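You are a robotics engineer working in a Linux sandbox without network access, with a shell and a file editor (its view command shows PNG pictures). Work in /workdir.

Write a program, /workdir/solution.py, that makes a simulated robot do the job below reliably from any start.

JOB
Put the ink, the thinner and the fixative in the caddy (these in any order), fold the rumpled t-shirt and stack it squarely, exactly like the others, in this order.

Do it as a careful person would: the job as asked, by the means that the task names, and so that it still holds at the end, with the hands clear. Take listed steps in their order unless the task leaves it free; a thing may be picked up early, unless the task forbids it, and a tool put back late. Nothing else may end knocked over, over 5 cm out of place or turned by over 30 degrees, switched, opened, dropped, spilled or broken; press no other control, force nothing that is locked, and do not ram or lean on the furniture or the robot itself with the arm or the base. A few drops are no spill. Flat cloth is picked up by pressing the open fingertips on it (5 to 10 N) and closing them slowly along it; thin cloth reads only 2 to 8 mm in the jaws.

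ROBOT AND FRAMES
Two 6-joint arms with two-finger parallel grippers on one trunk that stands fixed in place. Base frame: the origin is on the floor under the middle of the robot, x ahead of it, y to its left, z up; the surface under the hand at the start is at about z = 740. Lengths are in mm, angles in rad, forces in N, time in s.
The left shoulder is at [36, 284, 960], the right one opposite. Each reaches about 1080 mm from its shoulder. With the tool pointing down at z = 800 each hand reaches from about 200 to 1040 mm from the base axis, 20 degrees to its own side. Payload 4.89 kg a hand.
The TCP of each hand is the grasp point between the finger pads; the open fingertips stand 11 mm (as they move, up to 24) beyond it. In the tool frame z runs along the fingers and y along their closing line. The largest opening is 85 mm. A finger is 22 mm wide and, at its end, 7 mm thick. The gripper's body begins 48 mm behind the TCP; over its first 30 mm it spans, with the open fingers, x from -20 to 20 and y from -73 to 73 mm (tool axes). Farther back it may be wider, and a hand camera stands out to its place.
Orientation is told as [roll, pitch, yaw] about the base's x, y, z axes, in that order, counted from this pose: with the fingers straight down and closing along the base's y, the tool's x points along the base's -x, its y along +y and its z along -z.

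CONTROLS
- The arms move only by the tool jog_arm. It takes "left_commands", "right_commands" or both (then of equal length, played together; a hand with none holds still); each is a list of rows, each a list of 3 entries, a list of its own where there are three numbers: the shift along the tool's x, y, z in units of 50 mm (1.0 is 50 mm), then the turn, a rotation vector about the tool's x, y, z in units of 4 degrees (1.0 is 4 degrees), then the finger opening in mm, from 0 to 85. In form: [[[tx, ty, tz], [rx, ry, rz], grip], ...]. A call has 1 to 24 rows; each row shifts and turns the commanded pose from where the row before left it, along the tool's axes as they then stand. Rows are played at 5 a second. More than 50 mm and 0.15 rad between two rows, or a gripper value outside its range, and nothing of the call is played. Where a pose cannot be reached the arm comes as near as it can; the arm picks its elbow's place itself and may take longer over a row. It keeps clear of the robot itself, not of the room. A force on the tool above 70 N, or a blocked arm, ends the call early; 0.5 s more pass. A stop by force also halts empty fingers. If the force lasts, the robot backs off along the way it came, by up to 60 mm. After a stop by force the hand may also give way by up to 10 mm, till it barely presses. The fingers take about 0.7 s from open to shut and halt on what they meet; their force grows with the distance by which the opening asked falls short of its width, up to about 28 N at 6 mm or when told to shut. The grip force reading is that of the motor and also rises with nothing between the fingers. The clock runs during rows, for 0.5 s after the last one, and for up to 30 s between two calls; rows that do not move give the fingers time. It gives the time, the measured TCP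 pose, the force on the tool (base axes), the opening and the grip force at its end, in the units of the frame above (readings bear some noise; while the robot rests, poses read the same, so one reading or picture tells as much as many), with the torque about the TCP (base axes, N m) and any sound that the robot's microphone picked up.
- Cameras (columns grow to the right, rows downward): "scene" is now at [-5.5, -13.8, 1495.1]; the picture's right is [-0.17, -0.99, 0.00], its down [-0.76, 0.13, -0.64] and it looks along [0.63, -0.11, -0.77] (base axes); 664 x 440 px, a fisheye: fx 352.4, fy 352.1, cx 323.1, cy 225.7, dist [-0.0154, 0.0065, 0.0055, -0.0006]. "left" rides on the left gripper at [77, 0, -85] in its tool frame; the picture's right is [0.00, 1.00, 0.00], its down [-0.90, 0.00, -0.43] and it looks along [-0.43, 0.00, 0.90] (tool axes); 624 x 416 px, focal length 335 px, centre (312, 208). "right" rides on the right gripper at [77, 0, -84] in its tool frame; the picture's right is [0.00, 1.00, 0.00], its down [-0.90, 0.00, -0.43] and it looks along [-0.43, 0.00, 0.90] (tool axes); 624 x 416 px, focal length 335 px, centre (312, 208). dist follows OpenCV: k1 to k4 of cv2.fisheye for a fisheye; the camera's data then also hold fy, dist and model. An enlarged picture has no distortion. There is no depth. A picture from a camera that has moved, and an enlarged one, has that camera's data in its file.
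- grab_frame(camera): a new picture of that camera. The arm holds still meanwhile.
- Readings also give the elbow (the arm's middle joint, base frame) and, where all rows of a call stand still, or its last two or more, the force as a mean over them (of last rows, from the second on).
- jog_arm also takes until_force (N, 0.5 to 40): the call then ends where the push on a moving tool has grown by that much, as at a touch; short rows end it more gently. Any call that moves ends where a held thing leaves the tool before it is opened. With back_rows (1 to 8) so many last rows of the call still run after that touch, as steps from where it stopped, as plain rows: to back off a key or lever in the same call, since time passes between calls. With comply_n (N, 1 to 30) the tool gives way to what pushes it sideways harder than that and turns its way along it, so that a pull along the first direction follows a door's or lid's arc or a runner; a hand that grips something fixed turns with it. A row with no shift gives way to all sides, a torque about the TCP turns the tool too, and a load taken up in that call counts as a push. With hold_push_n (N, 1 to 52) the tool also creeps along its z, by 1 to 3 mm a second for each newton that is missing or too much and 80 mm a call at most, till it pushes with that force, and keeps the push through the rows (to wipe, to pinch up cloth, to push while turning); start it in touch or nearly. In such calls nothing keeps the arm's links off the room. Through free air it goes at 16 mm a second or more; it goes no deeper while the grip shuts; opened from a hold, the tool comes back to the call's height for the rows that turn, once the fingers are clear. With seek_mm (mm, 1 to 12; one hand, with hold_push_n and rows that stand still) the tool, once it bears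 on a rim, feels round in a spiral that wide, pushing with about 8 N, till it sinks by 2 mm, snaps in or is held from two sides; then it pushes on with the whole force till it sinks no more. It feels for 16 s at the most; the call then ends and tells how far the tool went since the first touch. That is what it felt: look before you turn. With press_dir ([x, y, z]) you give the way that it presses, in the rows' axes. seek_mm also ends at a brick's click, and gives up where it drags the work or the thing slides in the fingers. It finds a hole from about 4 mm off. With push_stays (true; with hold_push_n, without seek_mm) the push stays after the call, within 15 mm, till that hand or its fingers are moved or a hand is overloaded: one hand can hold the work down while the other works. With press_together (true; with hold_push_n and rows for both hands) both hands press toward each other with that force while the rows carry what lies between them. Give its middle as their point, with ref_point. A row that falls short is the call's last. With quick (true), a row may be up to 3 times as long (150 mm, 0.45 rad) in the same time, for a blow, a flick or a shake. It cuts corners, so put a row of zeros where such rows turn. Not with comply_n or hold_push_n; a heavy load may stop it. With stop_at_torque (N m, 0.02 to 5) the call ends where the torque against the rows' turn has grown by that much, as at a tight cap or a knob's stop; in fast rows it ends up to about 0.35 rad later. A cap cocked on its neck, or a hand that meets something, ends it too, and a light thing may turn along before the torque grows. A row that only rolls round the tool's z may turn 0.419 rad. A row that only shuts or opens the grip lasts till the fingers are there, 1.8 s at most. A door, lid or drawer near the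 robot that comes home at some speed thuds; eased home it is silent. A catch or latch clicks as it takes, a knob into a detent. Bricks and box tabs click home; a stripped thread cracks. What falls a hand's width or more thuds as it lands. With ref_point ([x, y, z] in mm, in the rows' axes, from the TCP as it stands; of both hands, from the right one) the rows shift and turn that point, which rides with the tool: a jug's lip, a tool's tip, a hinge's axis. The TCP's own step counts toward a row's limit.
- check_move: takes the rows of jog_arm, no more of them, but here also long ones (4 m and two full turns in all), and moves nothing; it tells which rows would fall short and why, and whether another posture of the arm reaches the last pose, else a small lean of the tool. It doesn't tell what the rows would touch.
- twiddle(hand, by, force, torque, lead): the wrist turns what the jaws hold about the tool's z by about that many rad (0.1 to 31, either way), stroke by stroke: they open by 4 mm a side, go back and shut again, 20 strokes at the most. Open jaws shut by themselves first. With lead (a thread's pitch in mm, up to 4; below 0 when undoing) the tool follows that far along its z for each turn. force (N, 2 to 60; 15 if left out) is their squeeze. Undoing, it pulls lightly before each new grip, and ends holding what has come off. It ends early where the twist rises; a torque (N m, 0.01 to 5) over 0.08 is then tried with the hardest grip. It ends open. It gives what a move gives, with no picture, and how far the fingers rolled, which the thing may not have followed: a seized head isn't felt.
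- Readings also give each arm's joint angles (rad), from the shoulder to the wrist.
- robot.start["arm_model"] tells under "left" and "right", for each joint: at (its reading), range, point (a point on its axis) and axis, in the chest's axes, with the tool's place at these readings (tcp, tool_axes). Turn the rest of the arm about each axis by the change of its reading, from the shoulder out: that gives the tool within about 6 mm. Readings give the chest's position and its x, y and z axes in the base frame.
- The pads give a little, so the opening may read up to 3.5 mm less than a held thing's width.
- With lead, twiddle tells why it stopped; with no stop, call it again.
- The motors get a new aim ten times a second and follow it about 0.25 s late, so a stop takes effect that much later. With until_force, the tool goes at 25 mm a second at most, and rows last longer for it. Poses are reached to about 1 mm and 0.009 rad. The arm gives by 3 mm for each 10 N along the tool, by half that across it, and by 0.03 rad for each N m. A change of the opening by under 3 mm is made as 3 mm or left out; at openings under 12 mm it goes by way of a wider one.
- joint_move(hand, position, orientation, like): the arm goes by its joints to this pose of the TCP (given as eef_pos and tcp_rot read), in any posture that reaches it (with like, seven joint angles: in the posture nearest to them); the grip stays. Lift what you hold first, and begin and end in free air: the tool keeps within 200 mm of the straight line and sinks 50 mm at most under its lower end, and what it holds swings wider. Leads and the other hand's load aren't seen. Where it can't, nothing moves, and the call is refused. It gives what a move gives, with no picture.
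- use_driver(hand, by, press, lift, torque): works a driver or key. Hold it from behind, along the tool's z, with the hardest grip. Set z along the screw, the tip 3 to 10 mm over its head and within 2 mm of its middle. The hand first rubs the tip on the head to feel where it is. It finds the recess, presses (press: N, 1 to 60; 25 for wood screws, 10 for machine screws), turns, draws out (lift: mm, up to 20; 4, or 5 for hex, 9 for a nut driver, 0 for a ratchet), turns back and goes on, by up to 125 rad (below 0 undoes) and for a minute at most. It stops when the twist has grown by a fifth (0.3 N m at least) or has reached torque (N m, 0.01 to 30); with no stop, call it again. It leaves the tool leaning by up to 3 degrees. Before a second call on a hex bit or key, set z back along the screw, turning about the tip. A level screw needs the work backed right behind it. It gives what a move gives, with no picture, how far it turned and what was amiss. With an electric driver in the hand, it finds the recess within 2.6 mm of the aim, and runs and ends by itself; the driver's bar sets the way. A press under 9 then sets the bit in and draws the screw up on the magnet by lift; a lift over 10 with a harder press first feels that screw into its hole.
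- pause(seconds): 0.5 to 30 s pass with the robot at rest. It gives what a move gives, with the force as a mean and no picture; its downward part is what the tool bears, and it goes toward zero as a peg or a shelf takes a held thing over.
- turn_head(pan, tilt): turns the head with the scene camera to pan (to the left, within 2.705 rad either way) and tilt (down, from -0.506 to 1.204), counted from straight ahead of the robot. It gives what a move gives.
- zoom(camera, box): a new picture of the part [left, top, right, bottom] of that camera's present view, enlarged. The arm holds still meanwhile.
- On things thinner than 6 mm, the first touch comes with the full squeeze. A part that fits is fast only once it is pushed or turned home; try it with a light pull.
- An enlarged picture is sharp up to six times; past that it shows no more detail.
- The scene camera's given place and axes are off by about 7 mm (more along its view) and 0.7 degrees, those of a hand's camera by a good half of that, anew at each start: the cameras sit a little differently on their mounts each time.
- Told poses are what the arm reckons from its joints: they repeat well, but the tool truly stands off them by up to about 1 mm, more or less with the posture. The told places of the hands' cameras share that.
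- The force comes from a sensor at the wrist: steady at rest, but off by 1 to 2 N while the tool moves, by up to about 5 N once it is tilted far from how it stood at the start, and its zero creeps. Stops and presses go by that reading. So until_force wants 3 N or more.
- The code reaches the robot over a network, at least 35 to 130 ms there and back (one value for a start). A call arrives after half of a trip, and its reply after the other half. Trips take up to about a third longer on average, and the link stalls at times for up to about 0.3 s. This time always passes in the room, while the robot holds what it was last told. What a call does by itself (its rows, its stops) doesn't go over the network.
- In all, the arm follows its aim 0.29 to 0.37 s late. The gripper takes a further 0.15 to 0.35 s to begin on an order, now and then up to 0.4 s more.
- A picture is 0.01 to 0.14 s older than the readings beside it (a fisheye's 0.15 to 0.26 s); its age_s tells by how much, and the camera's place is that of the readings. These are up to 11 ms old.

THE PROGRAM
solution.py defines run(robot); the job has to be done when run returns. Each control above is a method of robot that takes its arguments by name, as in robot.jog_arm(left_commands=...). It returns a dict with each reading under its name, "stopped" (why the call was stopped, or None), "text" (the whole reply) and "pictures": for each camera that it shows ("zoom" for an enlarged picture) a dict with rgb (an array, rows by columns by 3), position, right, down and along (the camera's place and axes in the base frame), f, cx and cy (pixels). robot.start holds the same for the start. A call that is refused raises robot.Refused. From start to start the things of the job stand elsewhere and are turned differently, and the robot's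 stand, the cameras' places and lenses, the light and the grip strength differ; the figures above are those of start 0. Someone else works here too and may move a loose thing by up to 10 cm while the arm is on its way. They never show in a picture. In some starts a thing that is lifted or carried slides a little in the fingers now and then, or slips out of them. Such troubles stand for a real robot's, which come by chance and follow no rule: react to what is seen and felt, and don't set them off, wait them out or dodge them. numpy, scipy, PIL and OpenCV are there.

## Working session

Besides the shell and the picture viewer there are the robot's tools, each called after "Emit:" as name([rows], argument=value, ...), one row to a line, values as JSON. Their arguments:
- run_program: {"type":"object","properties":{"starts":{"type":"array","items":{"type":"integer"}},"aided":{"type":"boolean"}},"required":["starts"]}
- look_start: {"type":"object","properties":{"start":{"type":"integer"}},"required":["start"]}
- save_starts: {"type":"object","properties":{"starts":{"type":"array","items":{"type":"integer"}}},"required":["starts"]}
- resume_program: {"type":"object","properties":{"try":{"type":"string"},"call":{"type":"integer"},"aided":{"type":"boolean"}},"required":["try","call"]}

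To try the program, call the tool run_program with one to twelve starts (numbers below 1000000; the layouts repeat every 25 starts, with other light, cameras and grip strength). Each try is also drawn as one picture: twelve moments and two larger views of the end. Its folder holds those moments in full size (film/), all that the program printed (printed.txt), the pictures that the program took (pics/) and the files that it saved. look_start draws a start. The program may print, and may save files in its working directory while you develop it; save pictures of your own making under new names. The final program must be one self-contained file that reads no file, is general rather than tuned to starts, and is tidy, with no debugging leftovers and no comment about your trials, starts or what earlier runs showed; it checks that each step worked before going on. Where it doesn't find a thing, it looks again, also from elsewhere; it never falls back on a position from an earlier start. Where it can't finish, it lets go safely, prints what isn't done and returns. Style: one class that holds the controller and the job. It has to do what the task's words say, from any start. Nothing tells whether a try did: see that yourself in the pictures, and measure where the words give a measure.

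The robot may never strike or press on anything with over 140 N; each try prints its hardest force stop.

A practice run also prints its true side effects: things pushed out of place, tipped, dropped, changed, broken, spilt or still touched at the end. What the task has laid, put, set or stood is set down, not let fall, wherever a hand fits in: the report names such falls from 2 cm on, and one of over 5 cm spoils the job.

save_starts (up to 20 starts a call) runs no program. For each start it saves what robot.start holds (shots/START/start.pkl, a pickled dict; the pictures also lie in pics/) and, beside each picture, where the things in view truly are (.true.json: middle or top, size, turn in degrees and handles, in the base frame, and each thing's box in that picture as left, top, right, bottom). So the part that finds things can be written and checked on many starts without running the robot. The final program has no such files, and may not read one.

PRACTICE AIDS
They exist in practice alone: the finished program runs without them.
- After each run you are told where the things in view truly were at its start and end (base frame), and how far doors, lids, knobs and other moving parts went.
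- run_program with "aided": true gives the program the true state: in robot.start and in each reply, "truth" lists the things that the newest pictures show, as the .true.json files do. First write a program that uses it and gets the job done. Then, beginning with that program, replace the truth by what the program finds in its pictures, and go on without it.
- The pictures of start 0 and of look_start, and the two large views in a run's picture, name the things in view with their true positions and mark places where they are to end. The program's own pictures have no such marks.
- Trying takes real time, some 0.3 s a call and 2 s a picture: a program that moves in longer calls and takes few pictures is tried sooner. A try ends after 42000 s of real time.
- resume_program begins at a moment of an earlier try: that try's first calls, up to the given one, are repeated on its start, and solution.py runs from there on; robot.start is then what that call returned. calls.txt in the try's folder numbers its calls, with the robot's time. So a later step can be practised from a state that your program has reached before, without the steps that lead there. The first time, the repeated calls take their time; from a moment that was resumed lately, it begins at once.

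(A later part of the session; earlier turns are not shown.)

```bash
cd /workdir; cat exp/base.py
```

```text
import time, json, pickle
import numpy as np, cv2
from scipy.spatial.transform import Rotation as Rot
np.set_printoptions(suppress=True, precision=1, linewidth=200)
R0=np.diag([-1.,1.,-1.])
def rpy(r): return Rot.from_euler('xyz',r).as_matrix()@R0
def down(yaw=0.,tilt=0.,toward=0.):
    """fingers down with this yaw, then leaned by tilt so that the tips point toward that azimuth (deg)"""
    a=np.radians(toward); ax=np.array([np.sin(a),-np.cos(a),0])
    return Rot.from_rotvec(ax*np.radians(tilt)).as_matrix()@rpy([0,0,np.radians(yaw)])
SIDE={'left':1.,'right':-1.}
def ik(h,p,R):
    '''joint angles and spare reach (mm)'''
    s=SIDE[h]; z=R[:,2]; w=np.asarray(p,float)-242*z-np.array([60,420*s,960.])
    d=np.hypot(w[0],w[1])
    if d<150: return None,-999
    az=np.arctan2(w[1],w[0])+s*np.arcsin(134/d)
    f=np.array([np.cos(az),np.sin(az),0]); l=np.array([-f[1],f[0],0])
    a=np.cross(z,l); a/=np.linalg.norm(a)
    k=w-100*a; r,hh=k@f,k[2]; D=np.hypot(r,hh)
    q3=np.arccos(np.clip((D*D-425**2-392**2)/(2*425*392),-1,1))
    q1=np.arctan2(r,hh)-np.arctan2(392*np.sin(q3),425+392*np.cos(q3))
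    q4=q1+q3+np.arctan2(a[2],a@f); q5=np.arccos(np.clip(-s*z@l,-1,1))
    q6=s*np.arctan2(-R[:,1]@a,-R[:,0]@a)
    return np.array([-s*az,q1,0,q3,q4,q5,q6]),817-D
def lean(h,p,yaw,spare=12,least=0):
    p=np.asarray(p,float); t=np.degrees(np.arctan2(p[1]-420*SIDE[h],p[0]-60))+8*SIDE[h]
    for k in range(least,76,2):
        R=down(yaw,k,t)
        if ik(h,p,R)[1]>=spare: break
    return R
TIP=lambda g:np.interp(g,[0,10,25,40,60,85],[24.1,24.2,24.,22.6,19.,10.7])
LOG=open('log.txt','w')
def say(*a): print(*a,file=LOG,flush=True)
class B:
    def __init__(s,robot):
        s.robot=robot; s.r=robot.start; s.t0=time.time()
        s.grip={h:(85. if s.r[h+'_gripper_width']>80 else 0. if s.r[h+'_gripper_width']<12 else s.r[h+'_gripper_width']) for h in('left','right')}
    def pos(s,h): return np.array(s.r[h+'_eef_pos'],float)
    def rot(s,h): return rpy(s.r[h+'_tcp_rot'])
    def log(s,tag=''):
        r=s.r
        say(f"[{tag}] t={r['clock']} real={time.time()-s.t0:.0f} stop={r['stopped']}",*[f"| {h[0]} {r[h+'_eef_pos']} F{r[h+'_contact_force']} w{r[h+'_gripper_width']} g{r[h+'_grasp_force']}" for h in('left','right')])
    def shirt(s):
        t=s.r.get('truth') or []
        if isinstance(t,dict): t=t.get('things',[])
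        for o in t:
            if o['name']=='painted t-shirt': return o
    def rows(s,h,poses):
        p,R=s.pos(h),s.rot(h); out=[]
        for q,Q,g in poses:
            out.append([(R.T@(q-p)/50).tolist(),(Rot.from_matrix(R.T@Q).as_rotvec()/np.radians(4)).tolist(),float(g)])
            p,R=q,Q
        return out
    def play(s,paths,tag='',**kw):
        n=max(len(v) for v in paths.values())
        rows={h:s.rows(h,list(v)+[v[-1]]*(n-len(v))) for h,v in paths.items()}
        for h,v in paths.items(): s.grip[h]=v[-1][2]
        for i in range(0,n,24):
            s.r=s.robot.jog_arm(**{h+'_commands':v[i:i+24] for h,v in rows.items()},**kw)
            if s.r['stopped']: break
        s.log(tag); return s.r
    def go(s,tag='',step=45.,turn=.13,left=None,right=None,**kw):
        """left/right: list of waypoints (pos,R|None,grip|None)"""
        W={h:(v if isinstance(v,list) else [v]) for h,v in(('left',left),('right',right)) if v is not None}
        cur={h:(s.pos(h),s.rot(h),s.grip[h]) for h in W}; paths={h:[] for h in W}
        for k in range(max(len(v) for v in W.values())):
            tg={}
            for h,v in W.items():
                w=tuple(v[min(k,len(v)-1)])+(None,None); c=cur[h]
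                tg[h]=(c[0] if w[0] is None else np.array(w[0],float),c[1] if w[1] is None else w[1],c[2] if w[2] is None else w[2])
            n=1
            for h in W:
                n=max(n,np.linalg.norm(tg[h][0]-cur[h][0])/step,Rot.from_matrix(cur[h][1].T@tg[h][1]).magnitude()/turn)
            n=int(np.ceil(n))
            for h in W:
                rv=Rot.from_matrix(cur[h][1].T@tg[h][1]).as_rotvec()
                for i in range(1,n+1):
                    paths[h].append((cur[h][0]+(tg[h][0]-cur[h][0])*i/n,cur[h][1]@Rot.from_rotvec(rv*i/n).as_matrix(),tg[h][2]))
            cur=tg
        return s.play(paths,tag,**kw)
    def still(s,hands,grips,tag='',**kw):
        if isinstance(hands,str): hands=[hands]
        for h in hands: s.grip[h]=grips[-1]
        s.r=s.robot.jog_arm(**{h+'_commands':[[[0,0,0],[0,0,0],float(g)] for g in grips] for h in hands},**kw); s.log(tag); return s.r
    def pic(s,cam,box=None):
        r=s.robot.grab_frame(camera=cam) if box is None else s.robot.zoom(camera=cam,box=box)
        s.last=r
        t=r.get('truth') or []
        if isinstance(t,dict): t=t.get('things',[])
        for o in t:
            if o['name']=='painted t-shirt': s.T=o; say('   truth',{k:o[k] for k in('own_corners','neck','top_z','lies_open')})
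        return list(r['pictures'].values())[0]
Z=np.array([0,0,1.])
def P(p,z): return np.array([p[0],p[1],float(z)])
def unit(v): v=np.array([v[0],v[1],0.]); return v/np.linalg.norm(v)
def az(v): return np.degrees(np.arctan2(v[1],v[0]))
def wrap(a): return (a+180)%360-180
def links(h,p,R):
    """capsules (a,b,r) of one arm"""
    s=SIDE[h]; q,_=ik(h,p,R); a0=-s*q[0]; f=np.array([np.cos(a0),np.sin(a0),0]); inn=s*np.array([f[1],-f[0],0])
    o=np.array([60,420*s,960.]); el=o+425*(np.sin(q[1])*f+np.cos(q[1])*Z); w1=el+392*(np.sin(q[1]+q[3])*f+np.cos(q[1]+q[3])*Z)
    p=np.asarray(p,float); x,y,z=R.T; w=p-242*z; w2=w1+134*inn
    return [(o+138*inn,el+138*inn,62),(el,el+150*inn,65),(el+7*inn,w1+7*inn,48),(w1-10*inn,w2+10*inn,48),(w2,w,48),(w-20*z,p-100*z,45),
            (p-65*z+35*y,p-65*z-35*y,24),(p-50*z,p+14*z,16),(p-95*z+60*x,p-95*z+85*x,25),(p-110*z-30*x,p-110*z-50*x,22)]
def gap(A,Bq):
    t=np.linspace(0,1,12)[:,None]; f=lambda L:(np.concatenate([a+(b-a)*t for a,b,r in L]),np.repeat([r for a,b,r in L],12))
    (a,ra),(b,rb)=f(A),f(Bq); return (np.linalg.norm(a[:,None]-b[None],axis=2)-ra[:,None]-rb[None]).min()
def project(p,Q):
    d=np.asarray(Q,float)-np.asarray(p['position']); x=d@np.asarray(p['right']); y=d@np.asarray(p['down']); z=np.maximum(d@np.asarray(p['along']),1)
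    return np.stack([p['cx']+p['f']*x/z,p['cy']+p['f']*y/z],-1)
def things(r): return r.get('truth') or []
def bottles(b):
    T={o['name']:o for o in things(b.robot.start)}; c=np.array(T['caddy']['centre'],float); a=np.radians(T['caddy']['yaw']); e=np.array([np.cos(a),np.sin(a),0])
    pos={n:np.array(T[n]['centre'],float) for n in('ink','thinner','fixative')}
    for k,n in enumerate(list(pos)):
        p=pos.pop(n); t=c+e*48*(k-1); h=max(SIDE,key=lambda h:min(ik(h,P(q,860),down(0))[1] for q in(p,t)))
        yaw=(az(e)+90)%180-90
        def room(y):
            d=down(y)[:,1]; return min([200]+[np.linalg.norm((p+d*s-q)[:2]) for q in pos.values() for s in(-55,-25,25,55)])
        y=max(range(-90,91,15),key=lambda y:min(room(y),60)-abs(y-yaw)*.02)
        b.go('b',**{h:(P(p,930)+[-20,0,0],down(y),60)}); b.pic(h)
        b.go('b',**{h:[(P(p,850),),(P(p,803),)]}); b.still(h,[0])
        b.go('b',**{h:[(P(p,890),),(P(t,890),down(yaw))]}); b.pic(h)
        b.go('b',**{h:[(P(t,820),),(P(t,807.5),)]}); b.still(h,[42]); b.go('b',**{h:(P(t,930),)})
```

```bash
cd /workdir; cat exp/e4.py; cat tools/fake.py
```

```text
VAR=[('a','Z1'),('a','Z2'),('a','Z3'),('b','Z3'),('b','Z1'),('c','Z3'),('c','Z2'),('c','Z1'),('Pa','Z1'),('Pb','Z2'),('Pa','Z3'),('d','Z3')]
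HANDS=('left','right')
def seq(*L): return {h:[q[h] for q in L] for h in L[0]}
def yawfor(h,d,pref=None):
    """yaw that closes along d"""
    y=az(d)-90; pref=-45*SIDE[h] if pref is None else pref
    return pref+(y-pref+90)%180-90
def pinch(b,G,op=36,dz=0.5,press=0):
    b.go('over',**{h:(P(p,850),R,op) for h,(p,R) in G.items()})
    if press:
        b.go('down',**{h:(P(p,740+14)-R[:,2]*TIP(op),) for h,(p,R) in G.items()})
        b.still(list(G),[op]*6,'press',hold_push_n=7); b.still(list(G),[0],'shut',hold_push_n=7); return
    def at(p,R,g): return P(p,740+dz+11*abs(R[2,0])+(g/2+7*.5)*abs(R[2,1]))-R[:,2]*TIP(g)
    b.go('down',**{h:[(at(p,R,op)+Z*25,),(at(p,R,op),)] for h,(p,R) in G.items()})
    b.play({h:[(at(p,R,0)+.1*i*Z,R,0) for i in range(3)] for h,(p,R) in G.items()},'shut')
def tip(b,h): return b.pos(h)+b.rot(h)[:,2]*24
def pose(h,t,yaw,R=None):
    R=lean(h,np.array(t)+Z*24,yaw) if R is None else R
    return (np.array(t,float)-R[:,2]*24,R)
def release(b,hs,op=32,back=False):
    b.still(hs,[op],'open')
    b.go('off',**{h:[(b.pos(h)-b.rot(h)[:,2]*50,),(b.pos(h)-b.rot(h)[:,2]*50+Z*60,)] if back else (b.pos(h)+Z*90,) for h in hs})
def park(b,hs=HANDS):
    b.go('park',**{h:([520,(560 if h=='left' else -330),1050],down(-45*SIDE[h]),36) for h in hs})
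def survey(b,c,e,H=430):
    """left camera over c, picture's width along e; returns the cloth's outline points"""
    yaw=yawfor('left',e); R=down(yaw); p=P(c,740+H-85)+R[:,0]*(H*.21-77)
    b.go('look',left=(p,lean('left',p,yaw),85),right=([520,-330,1050],down(45),36)); pic=b.pic('left'); b.pic('left',[0,0,624,416]) if 0 else None
    g=np.arange(-330,331,1.5); X,Y=np.meshgrid(c[0]+g,c[1]+g,indexing='ij'); Q=np.stack([X,Y,X*0+748],-1); uv=project(pic,Q).astype(np.float32)
    im=cv2.remap(cv2.GaussianBlur(pic['rgb'].max(2),(3,3),0),uv[...,0],uv[...,1],1); ok=(uv[...,0]>0)&(uv[...,0]<623)&(uv[...,1]>0)&(uv[...,1]<256)&(Y>b.y0+3)&(X>275)
    th,_=cv2.threshold(im[ok],0,255,cv2.THRESH_OTSU); m=cv2.morphologyEx(((im>th)&ok).astype(np.uint8),cv2.MORPH_OPEN,np.ones((5,5)))
    n,l,st,_=cv2.connectedComponentsWithStats(m); m=l==1+np.argmax(st[1:,4]); cv2.imwrite('mask%03d.png'%b.r['clock'],m.astype(np.uint8)*255)
    return Q[m]*[1,1,0]
def frame(b):
    b.pic('scene'); C=np.array(b.T['own_corners'],float)*[1,1,0]; nk=np.array(b.T['neck'],float)*[1,1,0]
    e=unit(C[:2].mean(0)-nk); n=np.cross(Z,e); o=nk-10*e
    hem={int(np.sign((q-C[:2].mean(0))@n)):q for q in C[:2]}; sl={int(np.sign((q-C[2:].mean(0))@n)):q for q in C[2:]}
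    return o,e,n,hem,sl
def fold(b,T,k=.6,zend=12):
    """T: hand -> (target xy, yaw)"""
    W={h:[] for h in T}
    for h,(q,yaw) in T.items():
        p=tip(b,h); d=P(q,p[2])-p; r=np.linalg.norm(d)/2
        for t in np.linspace(0,np.pi,7)[1:]:
            W[h].append(pose(h,P(p+d*(1-np.cos(t))/2,742+zend*t/np.pi+max(k*r,32)*np.sin(t)),yaw if np.isscalar(yaw) else 0,None if np.isscalar(yaw) else yaw))
    b.go('fold',step=30,**W)
def lay(b,T,d,drag=30,z=742):
    """T: hand -> (final xy, hanging length, yaw or R)"""
    L=[]; Hm=max(v[1] for v in T.values())
    for lam,dr in[(-30,drag)]+[(x,drag) for x in sorted({0,*[v[1]-15 for v in T.values()]})]+[(Hm,0)]:
        L.append({h:pose(h,P(q-d*(max(H-max(lam,0),0)+dr+(12 if lam<0 else 0)),z+5+max(H-lam,0)),y if np.isscalar(y) else 0,None if np.isscalar(y) else y) for h,(q,H,y) in T.items()})
    return L
def run(robot):
    b=B(robot); k=variant(robot); fv,zv=VAR[k]; say('variant',k,fv,zv)
    o=b.shirt(); c=np.array(o['centre'],float); n=np.array(o['neck'])-c; a=np.arctan2(n[1],n[0])
    H=lambda x,y:np.array([c[0]+x*np.cos(a)-y*np.sin(a),c[1]+x*np.sin(a)+y*np.cos(a),0])
    b.r=robot.turn_head(pan=0.15,tilt=0.92); b.y0=-112; X=np.array([1.,0,0]); Y=np.array([0,1.,0])
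    bottles(b)
    A=H(98,-32); Bp=H(-84,69)
    RA=down(np.degrees(a)+148); RB=lean('left',P(Bp,765),np.degrees(a)-52)
    b.go('over',right=(A+[0,-30,930],RA,36),left=(Bp+[0,30,930],RB,36))
    pinch(b,{'right':(A,RA),'left':(Bp,RB)})
    yc=150; pair=lambda x,w,Hh:{h:(np.array([x,yc+SIDE[h]*w,0]),Hh,-90*SIDE[h]) for h in HANDS}
    b.go('lay1',**seq(dict(right=(A+[0,-10,830],),left=(Bp+[0,10,830],)),dict(right=pose('right',[700,A[1]-20,1100],90),left=pose('left',[700,Bp[1]+130,1100],-90)),*lay(b,pair(720,212,325),X)))
    release(b,HANDS); park(b); survey(b,np.array([570,yc,0]),Y,560)
    o,e,n,hem,sl=frame(b); hl,hr=hem[-1],hem[1]; u=np.cross(unit(hl-hr),Z)
    G={'left':(hl,down(yawfor('left',u,-90))),'right':(hr,down(yawfor('right',u,90)))}
    pinch(b,G)
    b.go('lay2',**seq({h:(P(p,800),) for h,(p,R) in G.items()},{h:pose(h,[520,yc+SIDE[h]*146,1215],-90*SIDE[h]) for h in HANDS},*lay(b,pair(770,146,440),X)))
    release(b,HANDS); park(b); survey(b,np.array([550,yc,0]),X,620)
    o,e,n,hem,sl=frame(b); pt=lambda a,l:o+a*e+l*n; co=lambda q:((q-o)@e,(q-o)@n)
    cuff=lambda s:pt(140,s*198)
    def target(q,s,half,short=29): a,l=co(q); return pt(a,s*(2*half-abs(l)+short))
    def grab(S,**kw): pinch(b,{h:(q,lean(h,P(q,765),yawfor(h,n))) for h,q in S.items()},**kw)
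    side={1:'left',-1:'right'}
    def hems(together):
        if together:
            R={h:down(yawfor(h,n),28,az(-s*n)) for s,h in side.items()}
            grab({h:hem[s] for s,h in side.items()}); fold(b,{h:(target(hem[s],s,80)-e*25,R[h]) for s,h in side.items()}); release(b,HANDS,26,True); park(b)
        else:
            for s,h in side.items():
                grab({h:hem[s]}); fold(b,{h:(target(hem[s],s,80)-e*(25 if fv=='a' else 0),yawfor(h,n))}); release(b,[h]); park(b,[h])
    def sleeves():
        for s,h in side.items():
            grab({h:cuff(s)}); fold(b,{h:(target(cuff(s),s,92),yawfor(h,n))}); release(b,[h]); park(b,[h])
    def both(S,s):
        """S: hand -> (point, half width there)"""
        grab({h:q for h,(q,w) in S.items()}); fold(b,{h:(target(q,s,w),yawfor(h,n)) for h,(q,w) in S.items()}); release(b,HANDS); park(b)
    if fv in'ab': hems(fv=='b'); b.pic('scene',[150,70,450,370]); sleeves()
    elif fv=='d': sleeves(); b.pic('scene',[150,70,450,370]); hem=frame(b)[3]; hems(False)
    elif fv=='c':
        both({'right':(cuff(-1),92),'left':(hem[-1],84)},-1); b.pic('scene',[150,70,450,370]); both({'left':(cuff(1),92),'right':(hem[1],84)},1)
    else:
        S={'right':cuff(-1) if fv=='Pa' else pt(108,-185),'left':hem[-1]}; K={h:co(q) for h,q in S.items()}; grab(S)
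        o2=np.array([535,-85,0]); T={h:(o2+Y*a+X*(-l-17),235-l-17,-90*SIDE[h]) for h,(a,l) in K.items()}
        L=lay(b,T,X); up={h:(tip(b,h)+n*200+Z*(T[h][1]+20),) for h in HANDS}
        b.go('lay3',**seq({h:(b.pos(h)+Z*40,) for h in HANDS},up,*[{h:(q[h][0],down(90) if h=='right' else down(90)) for h in HANDS} for q in L]))
        b.pic('scene',[150,70,450,370])
        o,e,n,hem,sl=frame(b)
        fold(b,{h:(pt(co(tip(b,h))[0],-(2*w-abs(K[h][1])+29)),down(90)) for h,w in(('right',92),('left',84))}); release(b,HANDS); park(b)
        b.pic('scene',[150,70,450,370]); o,_,_,hem,_=frame(b)
        both({'right':(cuff(1),92),'left':(hem[1],84)},1)
    def measure():
        Q=survey(b,pt(220,0),e); a,l=(Q-o)@e,(Q-o)@n
        prof=[(int(x),int(l[abs(a-x)<5].min()),int(l[abs(a-x)<5].max())) for x in range(0,480,40) if (abs(a-x)<5).any()]; say('strip',a.min(),a.max(),prof)
        return a,l
    a,l=measure(); edge=lambda x,s:(l[abs(a-x)<8]*s).max()*s
    a0=a.min(); P0=np.array([392,-210,0]); top=780
    hand=lambda s,q:'left' if s*(n@np.array([-.5,.87,0]))>0 else 'right'
    def out(h,s,d,dirn,t=18,pitch=0):
        R=down(yawfor(h,d,az(s*dirn)-180+0*SIDE[h]) if 0 else wrap(az(s*dirn)+180),t,az(-s*dirn))
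        return Rot.from_rotvec(np.cross(d,Z)*np.radians(pitch)).as_matrix()@R
    ht={s:hand(s,0) for s in(1,-1)}; sy={s:SIDE[ht[s]] for s in(1,-1)}
    if zv in('Z1','Z2'):
        if zv=='Z1':
            G={ht[s]:(pt(a0+50,edge(a0+55,s)-s*22),out(ht[s],s,e,n)) for s in(1,-1)}; pinch(b,G,press=1); inset=50+17
        else:
            G={ht[s]:(pt(a0+22,edge(a0+55,s)-s*22),out(ht[s],s,e,n,18,50)) for s in(1,-1)}
            def lowtip(p,R,g):
                y=R[:,1]*np.sign(R[2,1]); return P(p,741.5+11*abs(R[2,0]))+y*(g/2+5)-R[:,2]*TIP(g)
            b.go('scoop',**{h:[(lowtip(p-e*35,R,50)+Z*80,R,50),(lowtip(p-e*35,R,50)+Z*15,),(lowtip(p-e*35,R,50),)] for h,(p,R) in G.items()})
            b.go('scoop',step=20,**{h:(lowtip(p+e*28,R,50),) for h,(p,R) in G.items()}); b.pic('right')
            b.play({h:[(lowtip(p+e*28,R,g)+Z*3,R,g) for g in(38,26,14,0)] for h,(p,R) in G.items()},'shut'); b.still(HANDS,[0],'shut'); inset=50
        w=np.linalg.norm((tip(b,'left')-tip(b,'right'))[:2])/2; Hh=a.max()-a0-inset; say('w',w,'H',Hh)
        at=lambda x,z,pitch=0:{ht[s]:pose(ht[s],[P0[0]+x,P0[1]+sy[s]*w,z],0,out(ht[s],sy[s],X,Y,18,pitch)) for s in(1,-1)}
        up=lambda d,z:{ht[s]:pose(ht[s],P(G[ht[s]][0]+e*d,z),0,out(ht[s],s,e,n)) for s in(1,-1)}
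        b.go('lift',**seq(up(20,800),up(Hh*.8,top+Hh+20))); b.pic('scene',[150,0,450,300])
        b.go('carry',**seq(at(100,top+Hh+40))); b.pic('scene',[300,30,600,330])
        b.go('z',step=30,**seq(at(85,top+Hh),at(-112,top+222-inset+15))); b.pic('scene',[300,120,600,420])
        r=222-inset; p1=-45 if zv=='Z2' else -20
        b.go('z',step=30,**seq(at(-112+r*.4,top+20+r*.75,p1*.4),at(-112+r*.8,top+20+r*.3,p1*.8),at(-112+r,top+22,p1)))
        release(b,HANDS,36,True)
    else:
        a1=a.max(); G={ht[s]:(pt(a1-28,edge(a1-30,s)-s*20),out(ht[s],s,e,n,22)) for s in(1,-1)}; pinch(b,G,press=1)
        fold(b,{ht[s]:(pt(2*(a0+222)-(a1-28)+35,co(G[ht[s]][0])[1]),G[ht[s]][1]) for s in(1,-1)},zend=25); release(b,HANDS,32,True); park(b)
        a,l=measure(); a1=a.max(); G={ht[s]:(pt(a1-22,edge(a1-30,s)-s*24),out(ht[s],s,e,n)) for s in(1,-1)}; pinch(b,G,op=50,press=1)
        w=np.linalg.norm((tip(b,'left')-tip(b,'right'))[:2])/2; Hh=a1-a.min()-25
        at=lambda x,z,pitch=0:{ht[s]:pose(ht[s],[P0[0]+x,P0[1]+sy[s]*w,z],0,out(ht[s],sy[s],X,Y,18,pitch)) for s in(1,-1)}
        up=lambda d,z:{ht[s]:pose(ht[s],P(G[ht[s]][0]-e*d,z),0,out(ht[s],s,e,n)) for s in(1,-1)}
        b.go('lift',**seq(up(15,790),up(Hh*.8,top+Hh+20))); b.pic('scene',[150,50,450,350])
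        b.go('carry',**seq(at(150,top+Hh+40))); b.pic('scene',[300,80,600,380])
        b.go('z',step=30,**seq(at(130,top+Hh),at(-75,top+30,20),at(-100,top+14,30)))
        release(b,HANDS,40,True)
    park(b,['left']); b.go('final',right=([350,-210,1000],down(0),85)); b.pic('right'); b.go('final',right=([330,-440,900],down(90,35,90))); b.pic('right')
    park(b,['right']); b.pic('scene',[370,200,530,360])
    print('done',k,fv,zv)
"""kinematic dry run: python3 tools/fake.py START  (no cloth; checks row limits, reach and sums robot time)"""
import sys,os,pickle,json,numpy as np
os.chdir('/tmp'); sys.path.insert(0,'/workdir')
import importlib; S=importlib.import_module('solution')
from scipy.spatial.transform import Rotation as Rot
class F:
    class Refused(Exception): pass
    def __init__(s,i,shirt=None):
        s.start=pickle.load(open(f'/workdir/shots/{i}/start.pkl','rb'))
        s.start['truth']=json.load(open(f'/workdir/shots/{i}/pics/000_scene.true.json'))['things']; s.r=dict(s.start); s.n=0
    def turn_head(s,**k): return s.r
    def grab_frame(s,**k):
        r=dict(s.r); r['truth']=[dict(name='painted t-shirt',top_z=0,lies_open=1,**s.state())]; return r
    def state(s):
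        t=open('log.txt').read()
        if '[lay3]' in t: return dict(own_corners=[[390,340,0],[680,340,0],[320,30,0],[750,30,0]],neck=[535,-75,0])
        if '[lay2]' in t: return dict(own_corners=[[765,296,0],[765,4,0],[450,365,0],[450,-65,0]],neck=[350,150,0])
        return dict(own_corners=[[420,296,0],[420,4,0],[710,365,0],[710,-65,0]],neck=[620,150,0])
    zoom=grab_frame
    def jog_arm(s,**k):
        r=dict(s.r); s.n+=1; St={h:(np.array(r[h+'_eef_pos']),S.rpy(r[h+'_tcp_rot'])) for h in('left','right')}
        n=max(len(k.get(h+'_commands',[])) for h in St); assert n<=24; worst=999; bad=set()
        for i in range(n):
            for h in St:
                if h+'_commands' not in k: continue
                t,w,g=k[h+'_commands'][i]; p,R=St[h]; m=3 if k.get('quick') else 1
                assert np.linalg.norm(t)<=m and np.linalg.norm(w)*np.radians(4)<=.15*m and 0<=g<=85,(t,w,g)
                p=p+R@np.array(t)*50; R=R@Rot.from_rotvec(np.array(w)*np.radians(4)).as_matrix(); St[h]=(p,R); r[h+'_gripper_width']=g
                q,sp=S.ik(h,p,R)
                if (sp<3 or abs(q[6])>3.0 or q[3]>2.8) and h not in bad: bad.add(h); print(' call',s.n,h,'reach',p,round(sp),q)
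            worst=min(worst,S.gap(*[S.links(h,*St[h]) for h in St]))
        if worst<25: print(' call',s.n,'gap',round(worst),St['left'][0],St['right'][0])
        for h,(p,R) in St.items(): r[h+'_eef_pos']=p.round(1).tolist(); r[h+'_tcp_rot']=Rot.from_matrix(R@S.R0).as_euler('xyz').tolist()
        r['clock']=round(r['clock']+n*.2+.6,1); s.r=r; return r
if hasattr(S,'survey'):
    real=S.survey
    def fake(b,c,e,H=430):
        try: real(b,c,e,H)
        except Exception: pass
        k=open('log.txt').read().count('strip'); a,l=np.meshgrid(np.arange(-220,220 if not k else 2,3.),np.arange(-90,91,3.)); return c*[1,1,0]+a.reshape(-1,1)*e+l.reshape(-1,1)*np.cross([0,0,1],e)
    S.survey=fake
for i in sys.argv[1:]:
    f=F(i); S.LOG=open('log.txt','w'); S.run(f); print(i,'calls',f.n,'clock',f.r['clock'])
```

```bash
cd /workdir; ls -t view | head -20; ls runs/007_start19 runs/007_start19/pics; cat tools/cam.py tools/mont.py tools/tops.py tools/sig.py
```

```text
m.png
tops.png
sheet_c.png
sheet_b.png
sheet_a.png
runs/007_start19:
calls.txt
film
film.png
log.txt
pics
printed.txt
solution.py

runs/007_start19/pics:
000_left.json
000_left.png
000_right.json
000_right.png
000_scene.json
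000_scene.png
009_scene.json
009_scene.png
010_zoom.json
010_zoom.png
014_scene.json
014_scene.png
015_zoom.json
015_zoom.png
021_scene.json
021_scene.png
022_zoom.json
022_zoom.png
024_scene.json
024_scene.png
025_zoom.json
025_zoom.png
029_scene.json
029_scene.png
030_zoom.json
030_zoom.png
037_scene.json
037_scene.png
038_zoom.json
038_zoom.png
042_scene.json
042_scene.png
043_zoom.json
043_zoom.png
import pickle, numpy as np, cv2, json
def load(i): return pickle.load(open(f'/workdir/shots/{i}/start.pkl','rb'))
def loadpic(path):
    p=json.load(open(path[:-4]+'.json')); p['rgb']=cv2.imread(path)[:,:,::-1].copy()
    for k in ('position','right','down','along'): p[k]=np.array(p[k],float)
    return p
def project(p,P):
    P=np.asarray(P,float); d=P-np.asarray(p['position'])
    x=d@np.asarray(p['right']); y=d@np.asarray(p['down']); z=d@np.asarray(p['along'])
    if p.get('model')=='fisheye':
        r=np.hypot(x,y); th=np.arctan2(r,z); k=p['dist']
        td=th*(1+k[0]*th**2+k[1]*th**4+k[2]*th**6+k[3]*th**8); s=td/np.maximum(r,1e-9)
        return np.stack([p['cx']+p['f']*x*s,p['cy']+p.get('fy',p['f'])*y*s],-1)
    z=np.maximum(z,1e-3)
    return np.stack([p['cx']+p['f']*x/z,p['cy']+p.get('fy',p['f'])*y/z],-1)
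def top(p,z=740,x0=0,x1=1500,y0=-700,y1=1200,res=3):
    xs=np.arange(x1,x0,-res); ys=np.arange(y1,y0,-res)
    X,Y=np.meshgrid(xs,ys,indexing='ij')
    uv=project(p,np.stack([X,Y,np.full_like(X,z)],-1)).astype(np.float32)
    return cv2.remap(p['rgb'],uv[...,0],uv[...,1],cv2.INTER_LINEAR)
import sys,cv2,numpy as np,os
# mont.py out cols height files...
out,cols,H=sys.argv[1],int(sys.argv[2]),int(sys.argv[3]); ims=[]
for f in sys.argv[4:]:
    im=cv2.imread(f); s=H/im.shape[0]; im=cv2.resize(im,None,fx=s,fy=s,interpolation=cv2.INTER_AREA if s<1 else cv2.INTER_CUBIC)
    cv2.putText(im,f.split('/')[1][:14]+' '+os.path.basename(f)[:-4] if f.count('/')>1 else os.path.basename(f),(5,16),0,.5,(0,0,255),1); ims.append(im[:H])
W=max(i.shape[1] for i in ims); ims=[cv2.copyMakeBorder(i,0,H-i.shape[0],0,W-i.shape[1],0) for i in ims]
while len(ims)%cols: ims.append(np.zeros_like(ims[0]))
cv2.imwrite('/workdir/view/'+out+'.png',np.vstack([np.hstack(ims[i:i+cols]) for i in range(0,len(ims),cols)]))
import sys; sys.path.insert(0,'/workdir/tools')
from cam import *
# tops.py out cols x0,x1,y0,y1,res[,z] files
out,cols=sys.argv[1],int(sys.argv[2]); a=[float(v) for v in sys.argv[3].split(',')]; x0,x1,y0,y1=map(int,a[:4]); res=a[4]; z=a[5] if len(a)>5 else 743
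ims=[]
for fn in sys.argv[4:]:
    im=top(loadpic(fn),z,x0,x1,y0,y1,res); f=lambda x,y:(int((y1-y)/res),int((x1-x)/res))
    for g in range(-(-x0//50)*50,x1,50):
        for k in range(-(-y0//50)*50,y1,50): cv2.circle(im,f(g,k),1,(0,255,0),-1)
        if g%100==0: cv2.putText(im,str(g),f(g,y1),0,.35,(255,255,0))
    for k in range(-(-y0//100)*100,y1,100): cv2.putText(im,str(k),f(x0+4,k),0,.35,(255,255,0))
    cv2.putText(im,fn.split('/')[1][9:]+' '+fn.split('/')[-1][:3],(30,14),0,.5,(255,0,0)); ims.append(im)
while len(ims)%cols: ims.append(np.zeros_like(ims[0]))
cv2.imwrite('/workdir/view/'+out+'.png',np.vstack([np.hstack(ims[i:i+cols]) for i in range(0,len(ims),cols)])[:,:,::-1])
import sys,pickle
print('SIG=',[pickle.load(open(f'/workdir/shots/{i}/start.pkl','rb'))['left_eef_pos'] for i in sys.argv[1:]])
print('''def variant(robot): return int(np.argmin([np.abs(np.array(s)-robot.start['left_eef_pos']).sum() for s in SIG]))''')
```

View /workdir/start0/pics/000_scene.png

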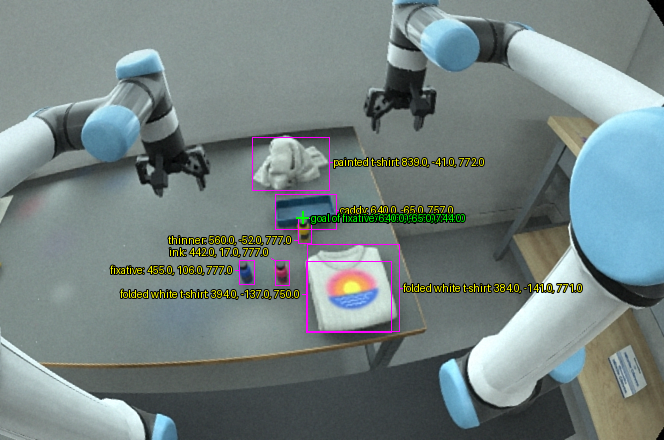

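```bash
cd /workdir; python3 tools/tops.py tops 4 250,950,-200,550,2.0 runs/007_start{19,44,69,94,119,144,169,194}/pics/025_zoom.png; python3 tools/tops.py tops2 4 250,950,-200,550,2.0 runs/007_start{19,44,69,94,119,144,169,194,219,244,269,294}/pics/043_zoom.png 2>&1 | tail -1; ls runs/007_start{44,69,294}/pics | tr '\n' ' '; cat exp/e3.py
```

```text
FileNotFoundError: [Errno 2] No such file or directory: 'runs/007_start44/pics/043_zoom.json'
runs/007_start294/pics: 000_left.json 000_left.png 000_right.json 000_right.png 000_scene.json 000_scene.png 010_scene.json 010_scene.png 011_zoom.json 011_zoom.png 015_scene.json 015_scene.png 016_zoom.json 016_zoom.png 023_scene.json 023_scene.png 024_zoom.json 024_zoom.png 027_scene.json 027_scene.png 028_zoom.json 028_zoom.png 030_scene.json 030_scene.png 031_zoom.json 031_zoom.png 038_scene.json 038_scene.png 039_zoom.json 039_zoom.png 041_scene.json 041_scene.png 042_zoom.json 042_zoom.png  runs/007_start44/pics: 000_left.json 000_left.png 000_right.json 000_right.png 000_scene.json 000_scene.png 010_scene.json 010_scene.png 011_zoom.json 011_zoom.png 015_scene.json 015_scene.png 016_zoom.json 016_zoom.png 022_scene.json 022_scene.png 023_zoom.json 023_zoom.png 025_scene.json 025_scene.png 026_zoom.json 026_zoom.png 030_scene.json 030_scene.png 031_zoom.json 031_zoom.png 039_scene.json 039_scene.png 040_zoom.json 040_zoom.png 044_scene.json 044_scene.png 045_zoom.json 045_zoom.png  runs/007_start69/pics: 000_left.json 000_left.png 000_right.json 000_right.png 000_scene.json 000_scene.png 009_scene.json 009_scene.png 010_zoom.json 010_zoom.png 014_scene.json 014_scene.png 015_zoom.json 015_zoom.png 021_scene.json 021_scene.png 022_zoom.json 022_zoom.png 025_scene.json 025_scene.png 026_zoom.json 026_zoom.png 030_scene.json 030_scene.png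 031_zoom.json 031_zoom.png 038_scene.json 038_scene.png 039_zoom.json 039_zoom.png 043_scene.json 043_scene.png 044_zoom.json 044_zoom.png Z=np.array([0,0,1.])
def P(p,z): return np.array([p[0],p[1],float(z)])
def pinch(b,G,slow,op=36,dz=0.5):
    """G: hand -> (xy,R)"""
    b.go('down',**{h:[(P(p,800),R,op),(P(p,740+TIP(op)+dz),)] for h,(p,R) in G.items()})
    zc=740+24.1+dz
    if slow:
        b.play({h:[(P(p,740+TIP(g)+dz+.02*i),R,g) for i,g in enumerate(np.linspace(op,0,7)[1:].tolist()+[0,0])] for h,(p,R) in G.items()},'slow')
    else:
        b.play({h:[(P(p,zc+.1*i),R,0) for i in range(3)] for h,(p,R) in G.items()},'quick')
def look(b):
    b.pic('scene'); b.pic('scene',[170,70,470,370])
def run(robot):
    b=B(robot); k=variant(robot); slow=k%2; mode=k//2%3; other=k//6
    say('variant',k,slow,mode,other)
    o=b.shirt(); c=np.array(o['centre'],float); n=np.array(o['neck'])-c; a=np.arctan2(n[1],n[0])
    H=lambda x,y:np.array([c[0]+x*np.cos(a)-y*np.sin(a),c[1]+x*np.sin(a)+y*np.cos(a),0])
    b.r=robot.turn_head(pan=0.42,tilt=0.85)
    A=H(98,-32) if other else H(76,-84); Bp=H(-84,69)
    RA=down(np.degrees(a)+148); RB=lean('left',P(Bp,765),np.degrees(a)-52)
    b.go('over',right=(A+[0,-30,900],RA,36),left=(Bp+[0,30,900],RB,36))
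    pinch(b,{'right':(A,RA),'left':(Bp,RB)},slow)
    yc=310; w=222
    def pair(x,z,w,g=None): return dict(right=([x,yc-w,z],lean('right',[x,yc-w,z],90),g),left=([x,yc+w,z],lean('left',[x,yc+w,z],-90),g))
    def seq(*L): return {h:[q[h] for q in L] for h in('left','right')}
    m=(A+Bp)/2
    b.go('lift',**seq(dict(right=(A+[0,-10,830],),left=(Bp+[0,10,830],)),
        dict(right=([700,A[1]-20,1100],lean('right',[700,A[1]-20,1100],90)),left=([700,Bp[1]+100,1100],lean('left',[700,Bp[1]+100,1100],-90))),
        pair(330,1130,w)))
    look(b)
    b.go('lay1',**seq(pair(345,1085,w),pair(690,775,w),pair(720,770,w)))
    b.go('open',**seq(pair(721,770,w,40),pair(722,772,w,40),pair(722,774,w,40),pair(722,900,w+60,40)))
    look(b)
    C=np.array(b.T['own_corners'],float); hl,hr=sorted(C[:2],key=lambda q:-q[1]); e=(hl-hr)[:2]; e=np.append(e/np.linalg.norm(e),0); u=np.array([e[1],-e[0],0])
    yaw=np.degrees(np.arctan2(u[1],u[0]))
    if mode==1: hl,hr=hl-u*14,hr-u*14
    if mode==2: hl,hr=hl-u*14-e*55,hr-u*14+e*55
    w=np.linalg.norm((hl-hr)[:2])/2; say('hem half',w)
    G={'left':(hl,down(yaw-90)),'right':(hr,down(yaw+90))}
    b.go('over',**{h:(P(p,860),R,36) for h,(p,R) in G.items()})
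    pinch(b,G,slow)
    w=(95 if mode==2 else 150)-4
    b.go('lift2',**seq({h:(P(p,800),) for h,(p,R) in G.items()},pair(520,1240,w),pair(310,1260,w)))
    look(b)
    b.go('lay2',**seq(pair(320,1200,w),pair(750,780,w),pair(790,770,w)))
    look(b)
    if mode<2:
        for h,s in(('right',-1),('left',1)):
            f=lambda d,z,g=None:([790,yc+s*d,z],lean(h,[790,yc+s*d,z],-90*s),g)
            b.go('hemfold',**{h:[f(130,805),f(92,822),f(55,805),f(36,774),f(36,775,30),f(36,776,30),f(36,777,30),f(36,830,30),([700,yc+s*330,950],down(-90*s),36)]})
    else:
        b.go('open',**seq(pair(791,770,w,40),pair(792,772,w,40),pair(792,774,w,40),pair(760,900,w+200,40)))
    look(b)
    C=np.array(b.T['own_corners'],float); sl,sr=sorted(C[2:],key=lambda q:-q[1])
    G={'left':(sl,down(0 if other else -90)),'right':(sr,down(0 if other else 90))}
    b.go('over',**{h:(P(p,860),R,36) for h,(p,R) in G.items()})
    pinch(b,G,slow)
    for h,s in(('right',-1),('left',1)):
        p=G[h][0]; r=abs(p[1]-yc)-92
        if r<20: r=20
        W=[([p[0],yc+s*(92+r*np.cos(t)),772+.8*r*np.sin(t)],) for t in np.linspace(0,np.pi,7)[1:]]
        q=np.array(W[-1][0])
        b.go('sleevefold',**{h:W+[(q+Z*i,None,30) for i in(1,2,3)]+[(q+Z*70,),([550,yc+s*400,980],)]})
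        look(b)
    print('done',k)Traceback (most recent call last):
  File "/workdir/tools/tops.py", line 7, in <module>
    im=top(loadpic(fn),z,x0,x1,y0,y1,res); f=lambda x,y:(int((y1-y)/res),int((x1-x)/res))
           ~~~~~~~^^^^
  File "/workdir/tools/cam.py", line 4, in loadpic
    p=json.load(open(path[:-4]+'.json')); p['rgb']=cv2.imread(path)[:,:,::-1].copy()
                ~~~~^^^^^^^^^^^^^^^^^^^
FileNotFoundError: [Errno 2] No such file or directory: 'runs/007_start44/pics/025_zoom.json'
```

```bash
cd /workdir; F=""; for s in 19 44 69 94 119 144 169 194 219 244 269 294; do F="$F $(ls runs/007_start$s/pics/*zoom.png | tail -1)"; done; python3 tools/tops.py tops 4 250,900,30,600,1.8 $F;  F=""; for s in 19 44 69 94 119 144 169 194 219 244 269 294; do F="$F $(ls runs/007_start$s/pics/*zoom.png | sed -n 4p)"; done; python3 tools/tops.py tops2 4 250,900,30,600,1.8 $F
```

```text
(no output)
```

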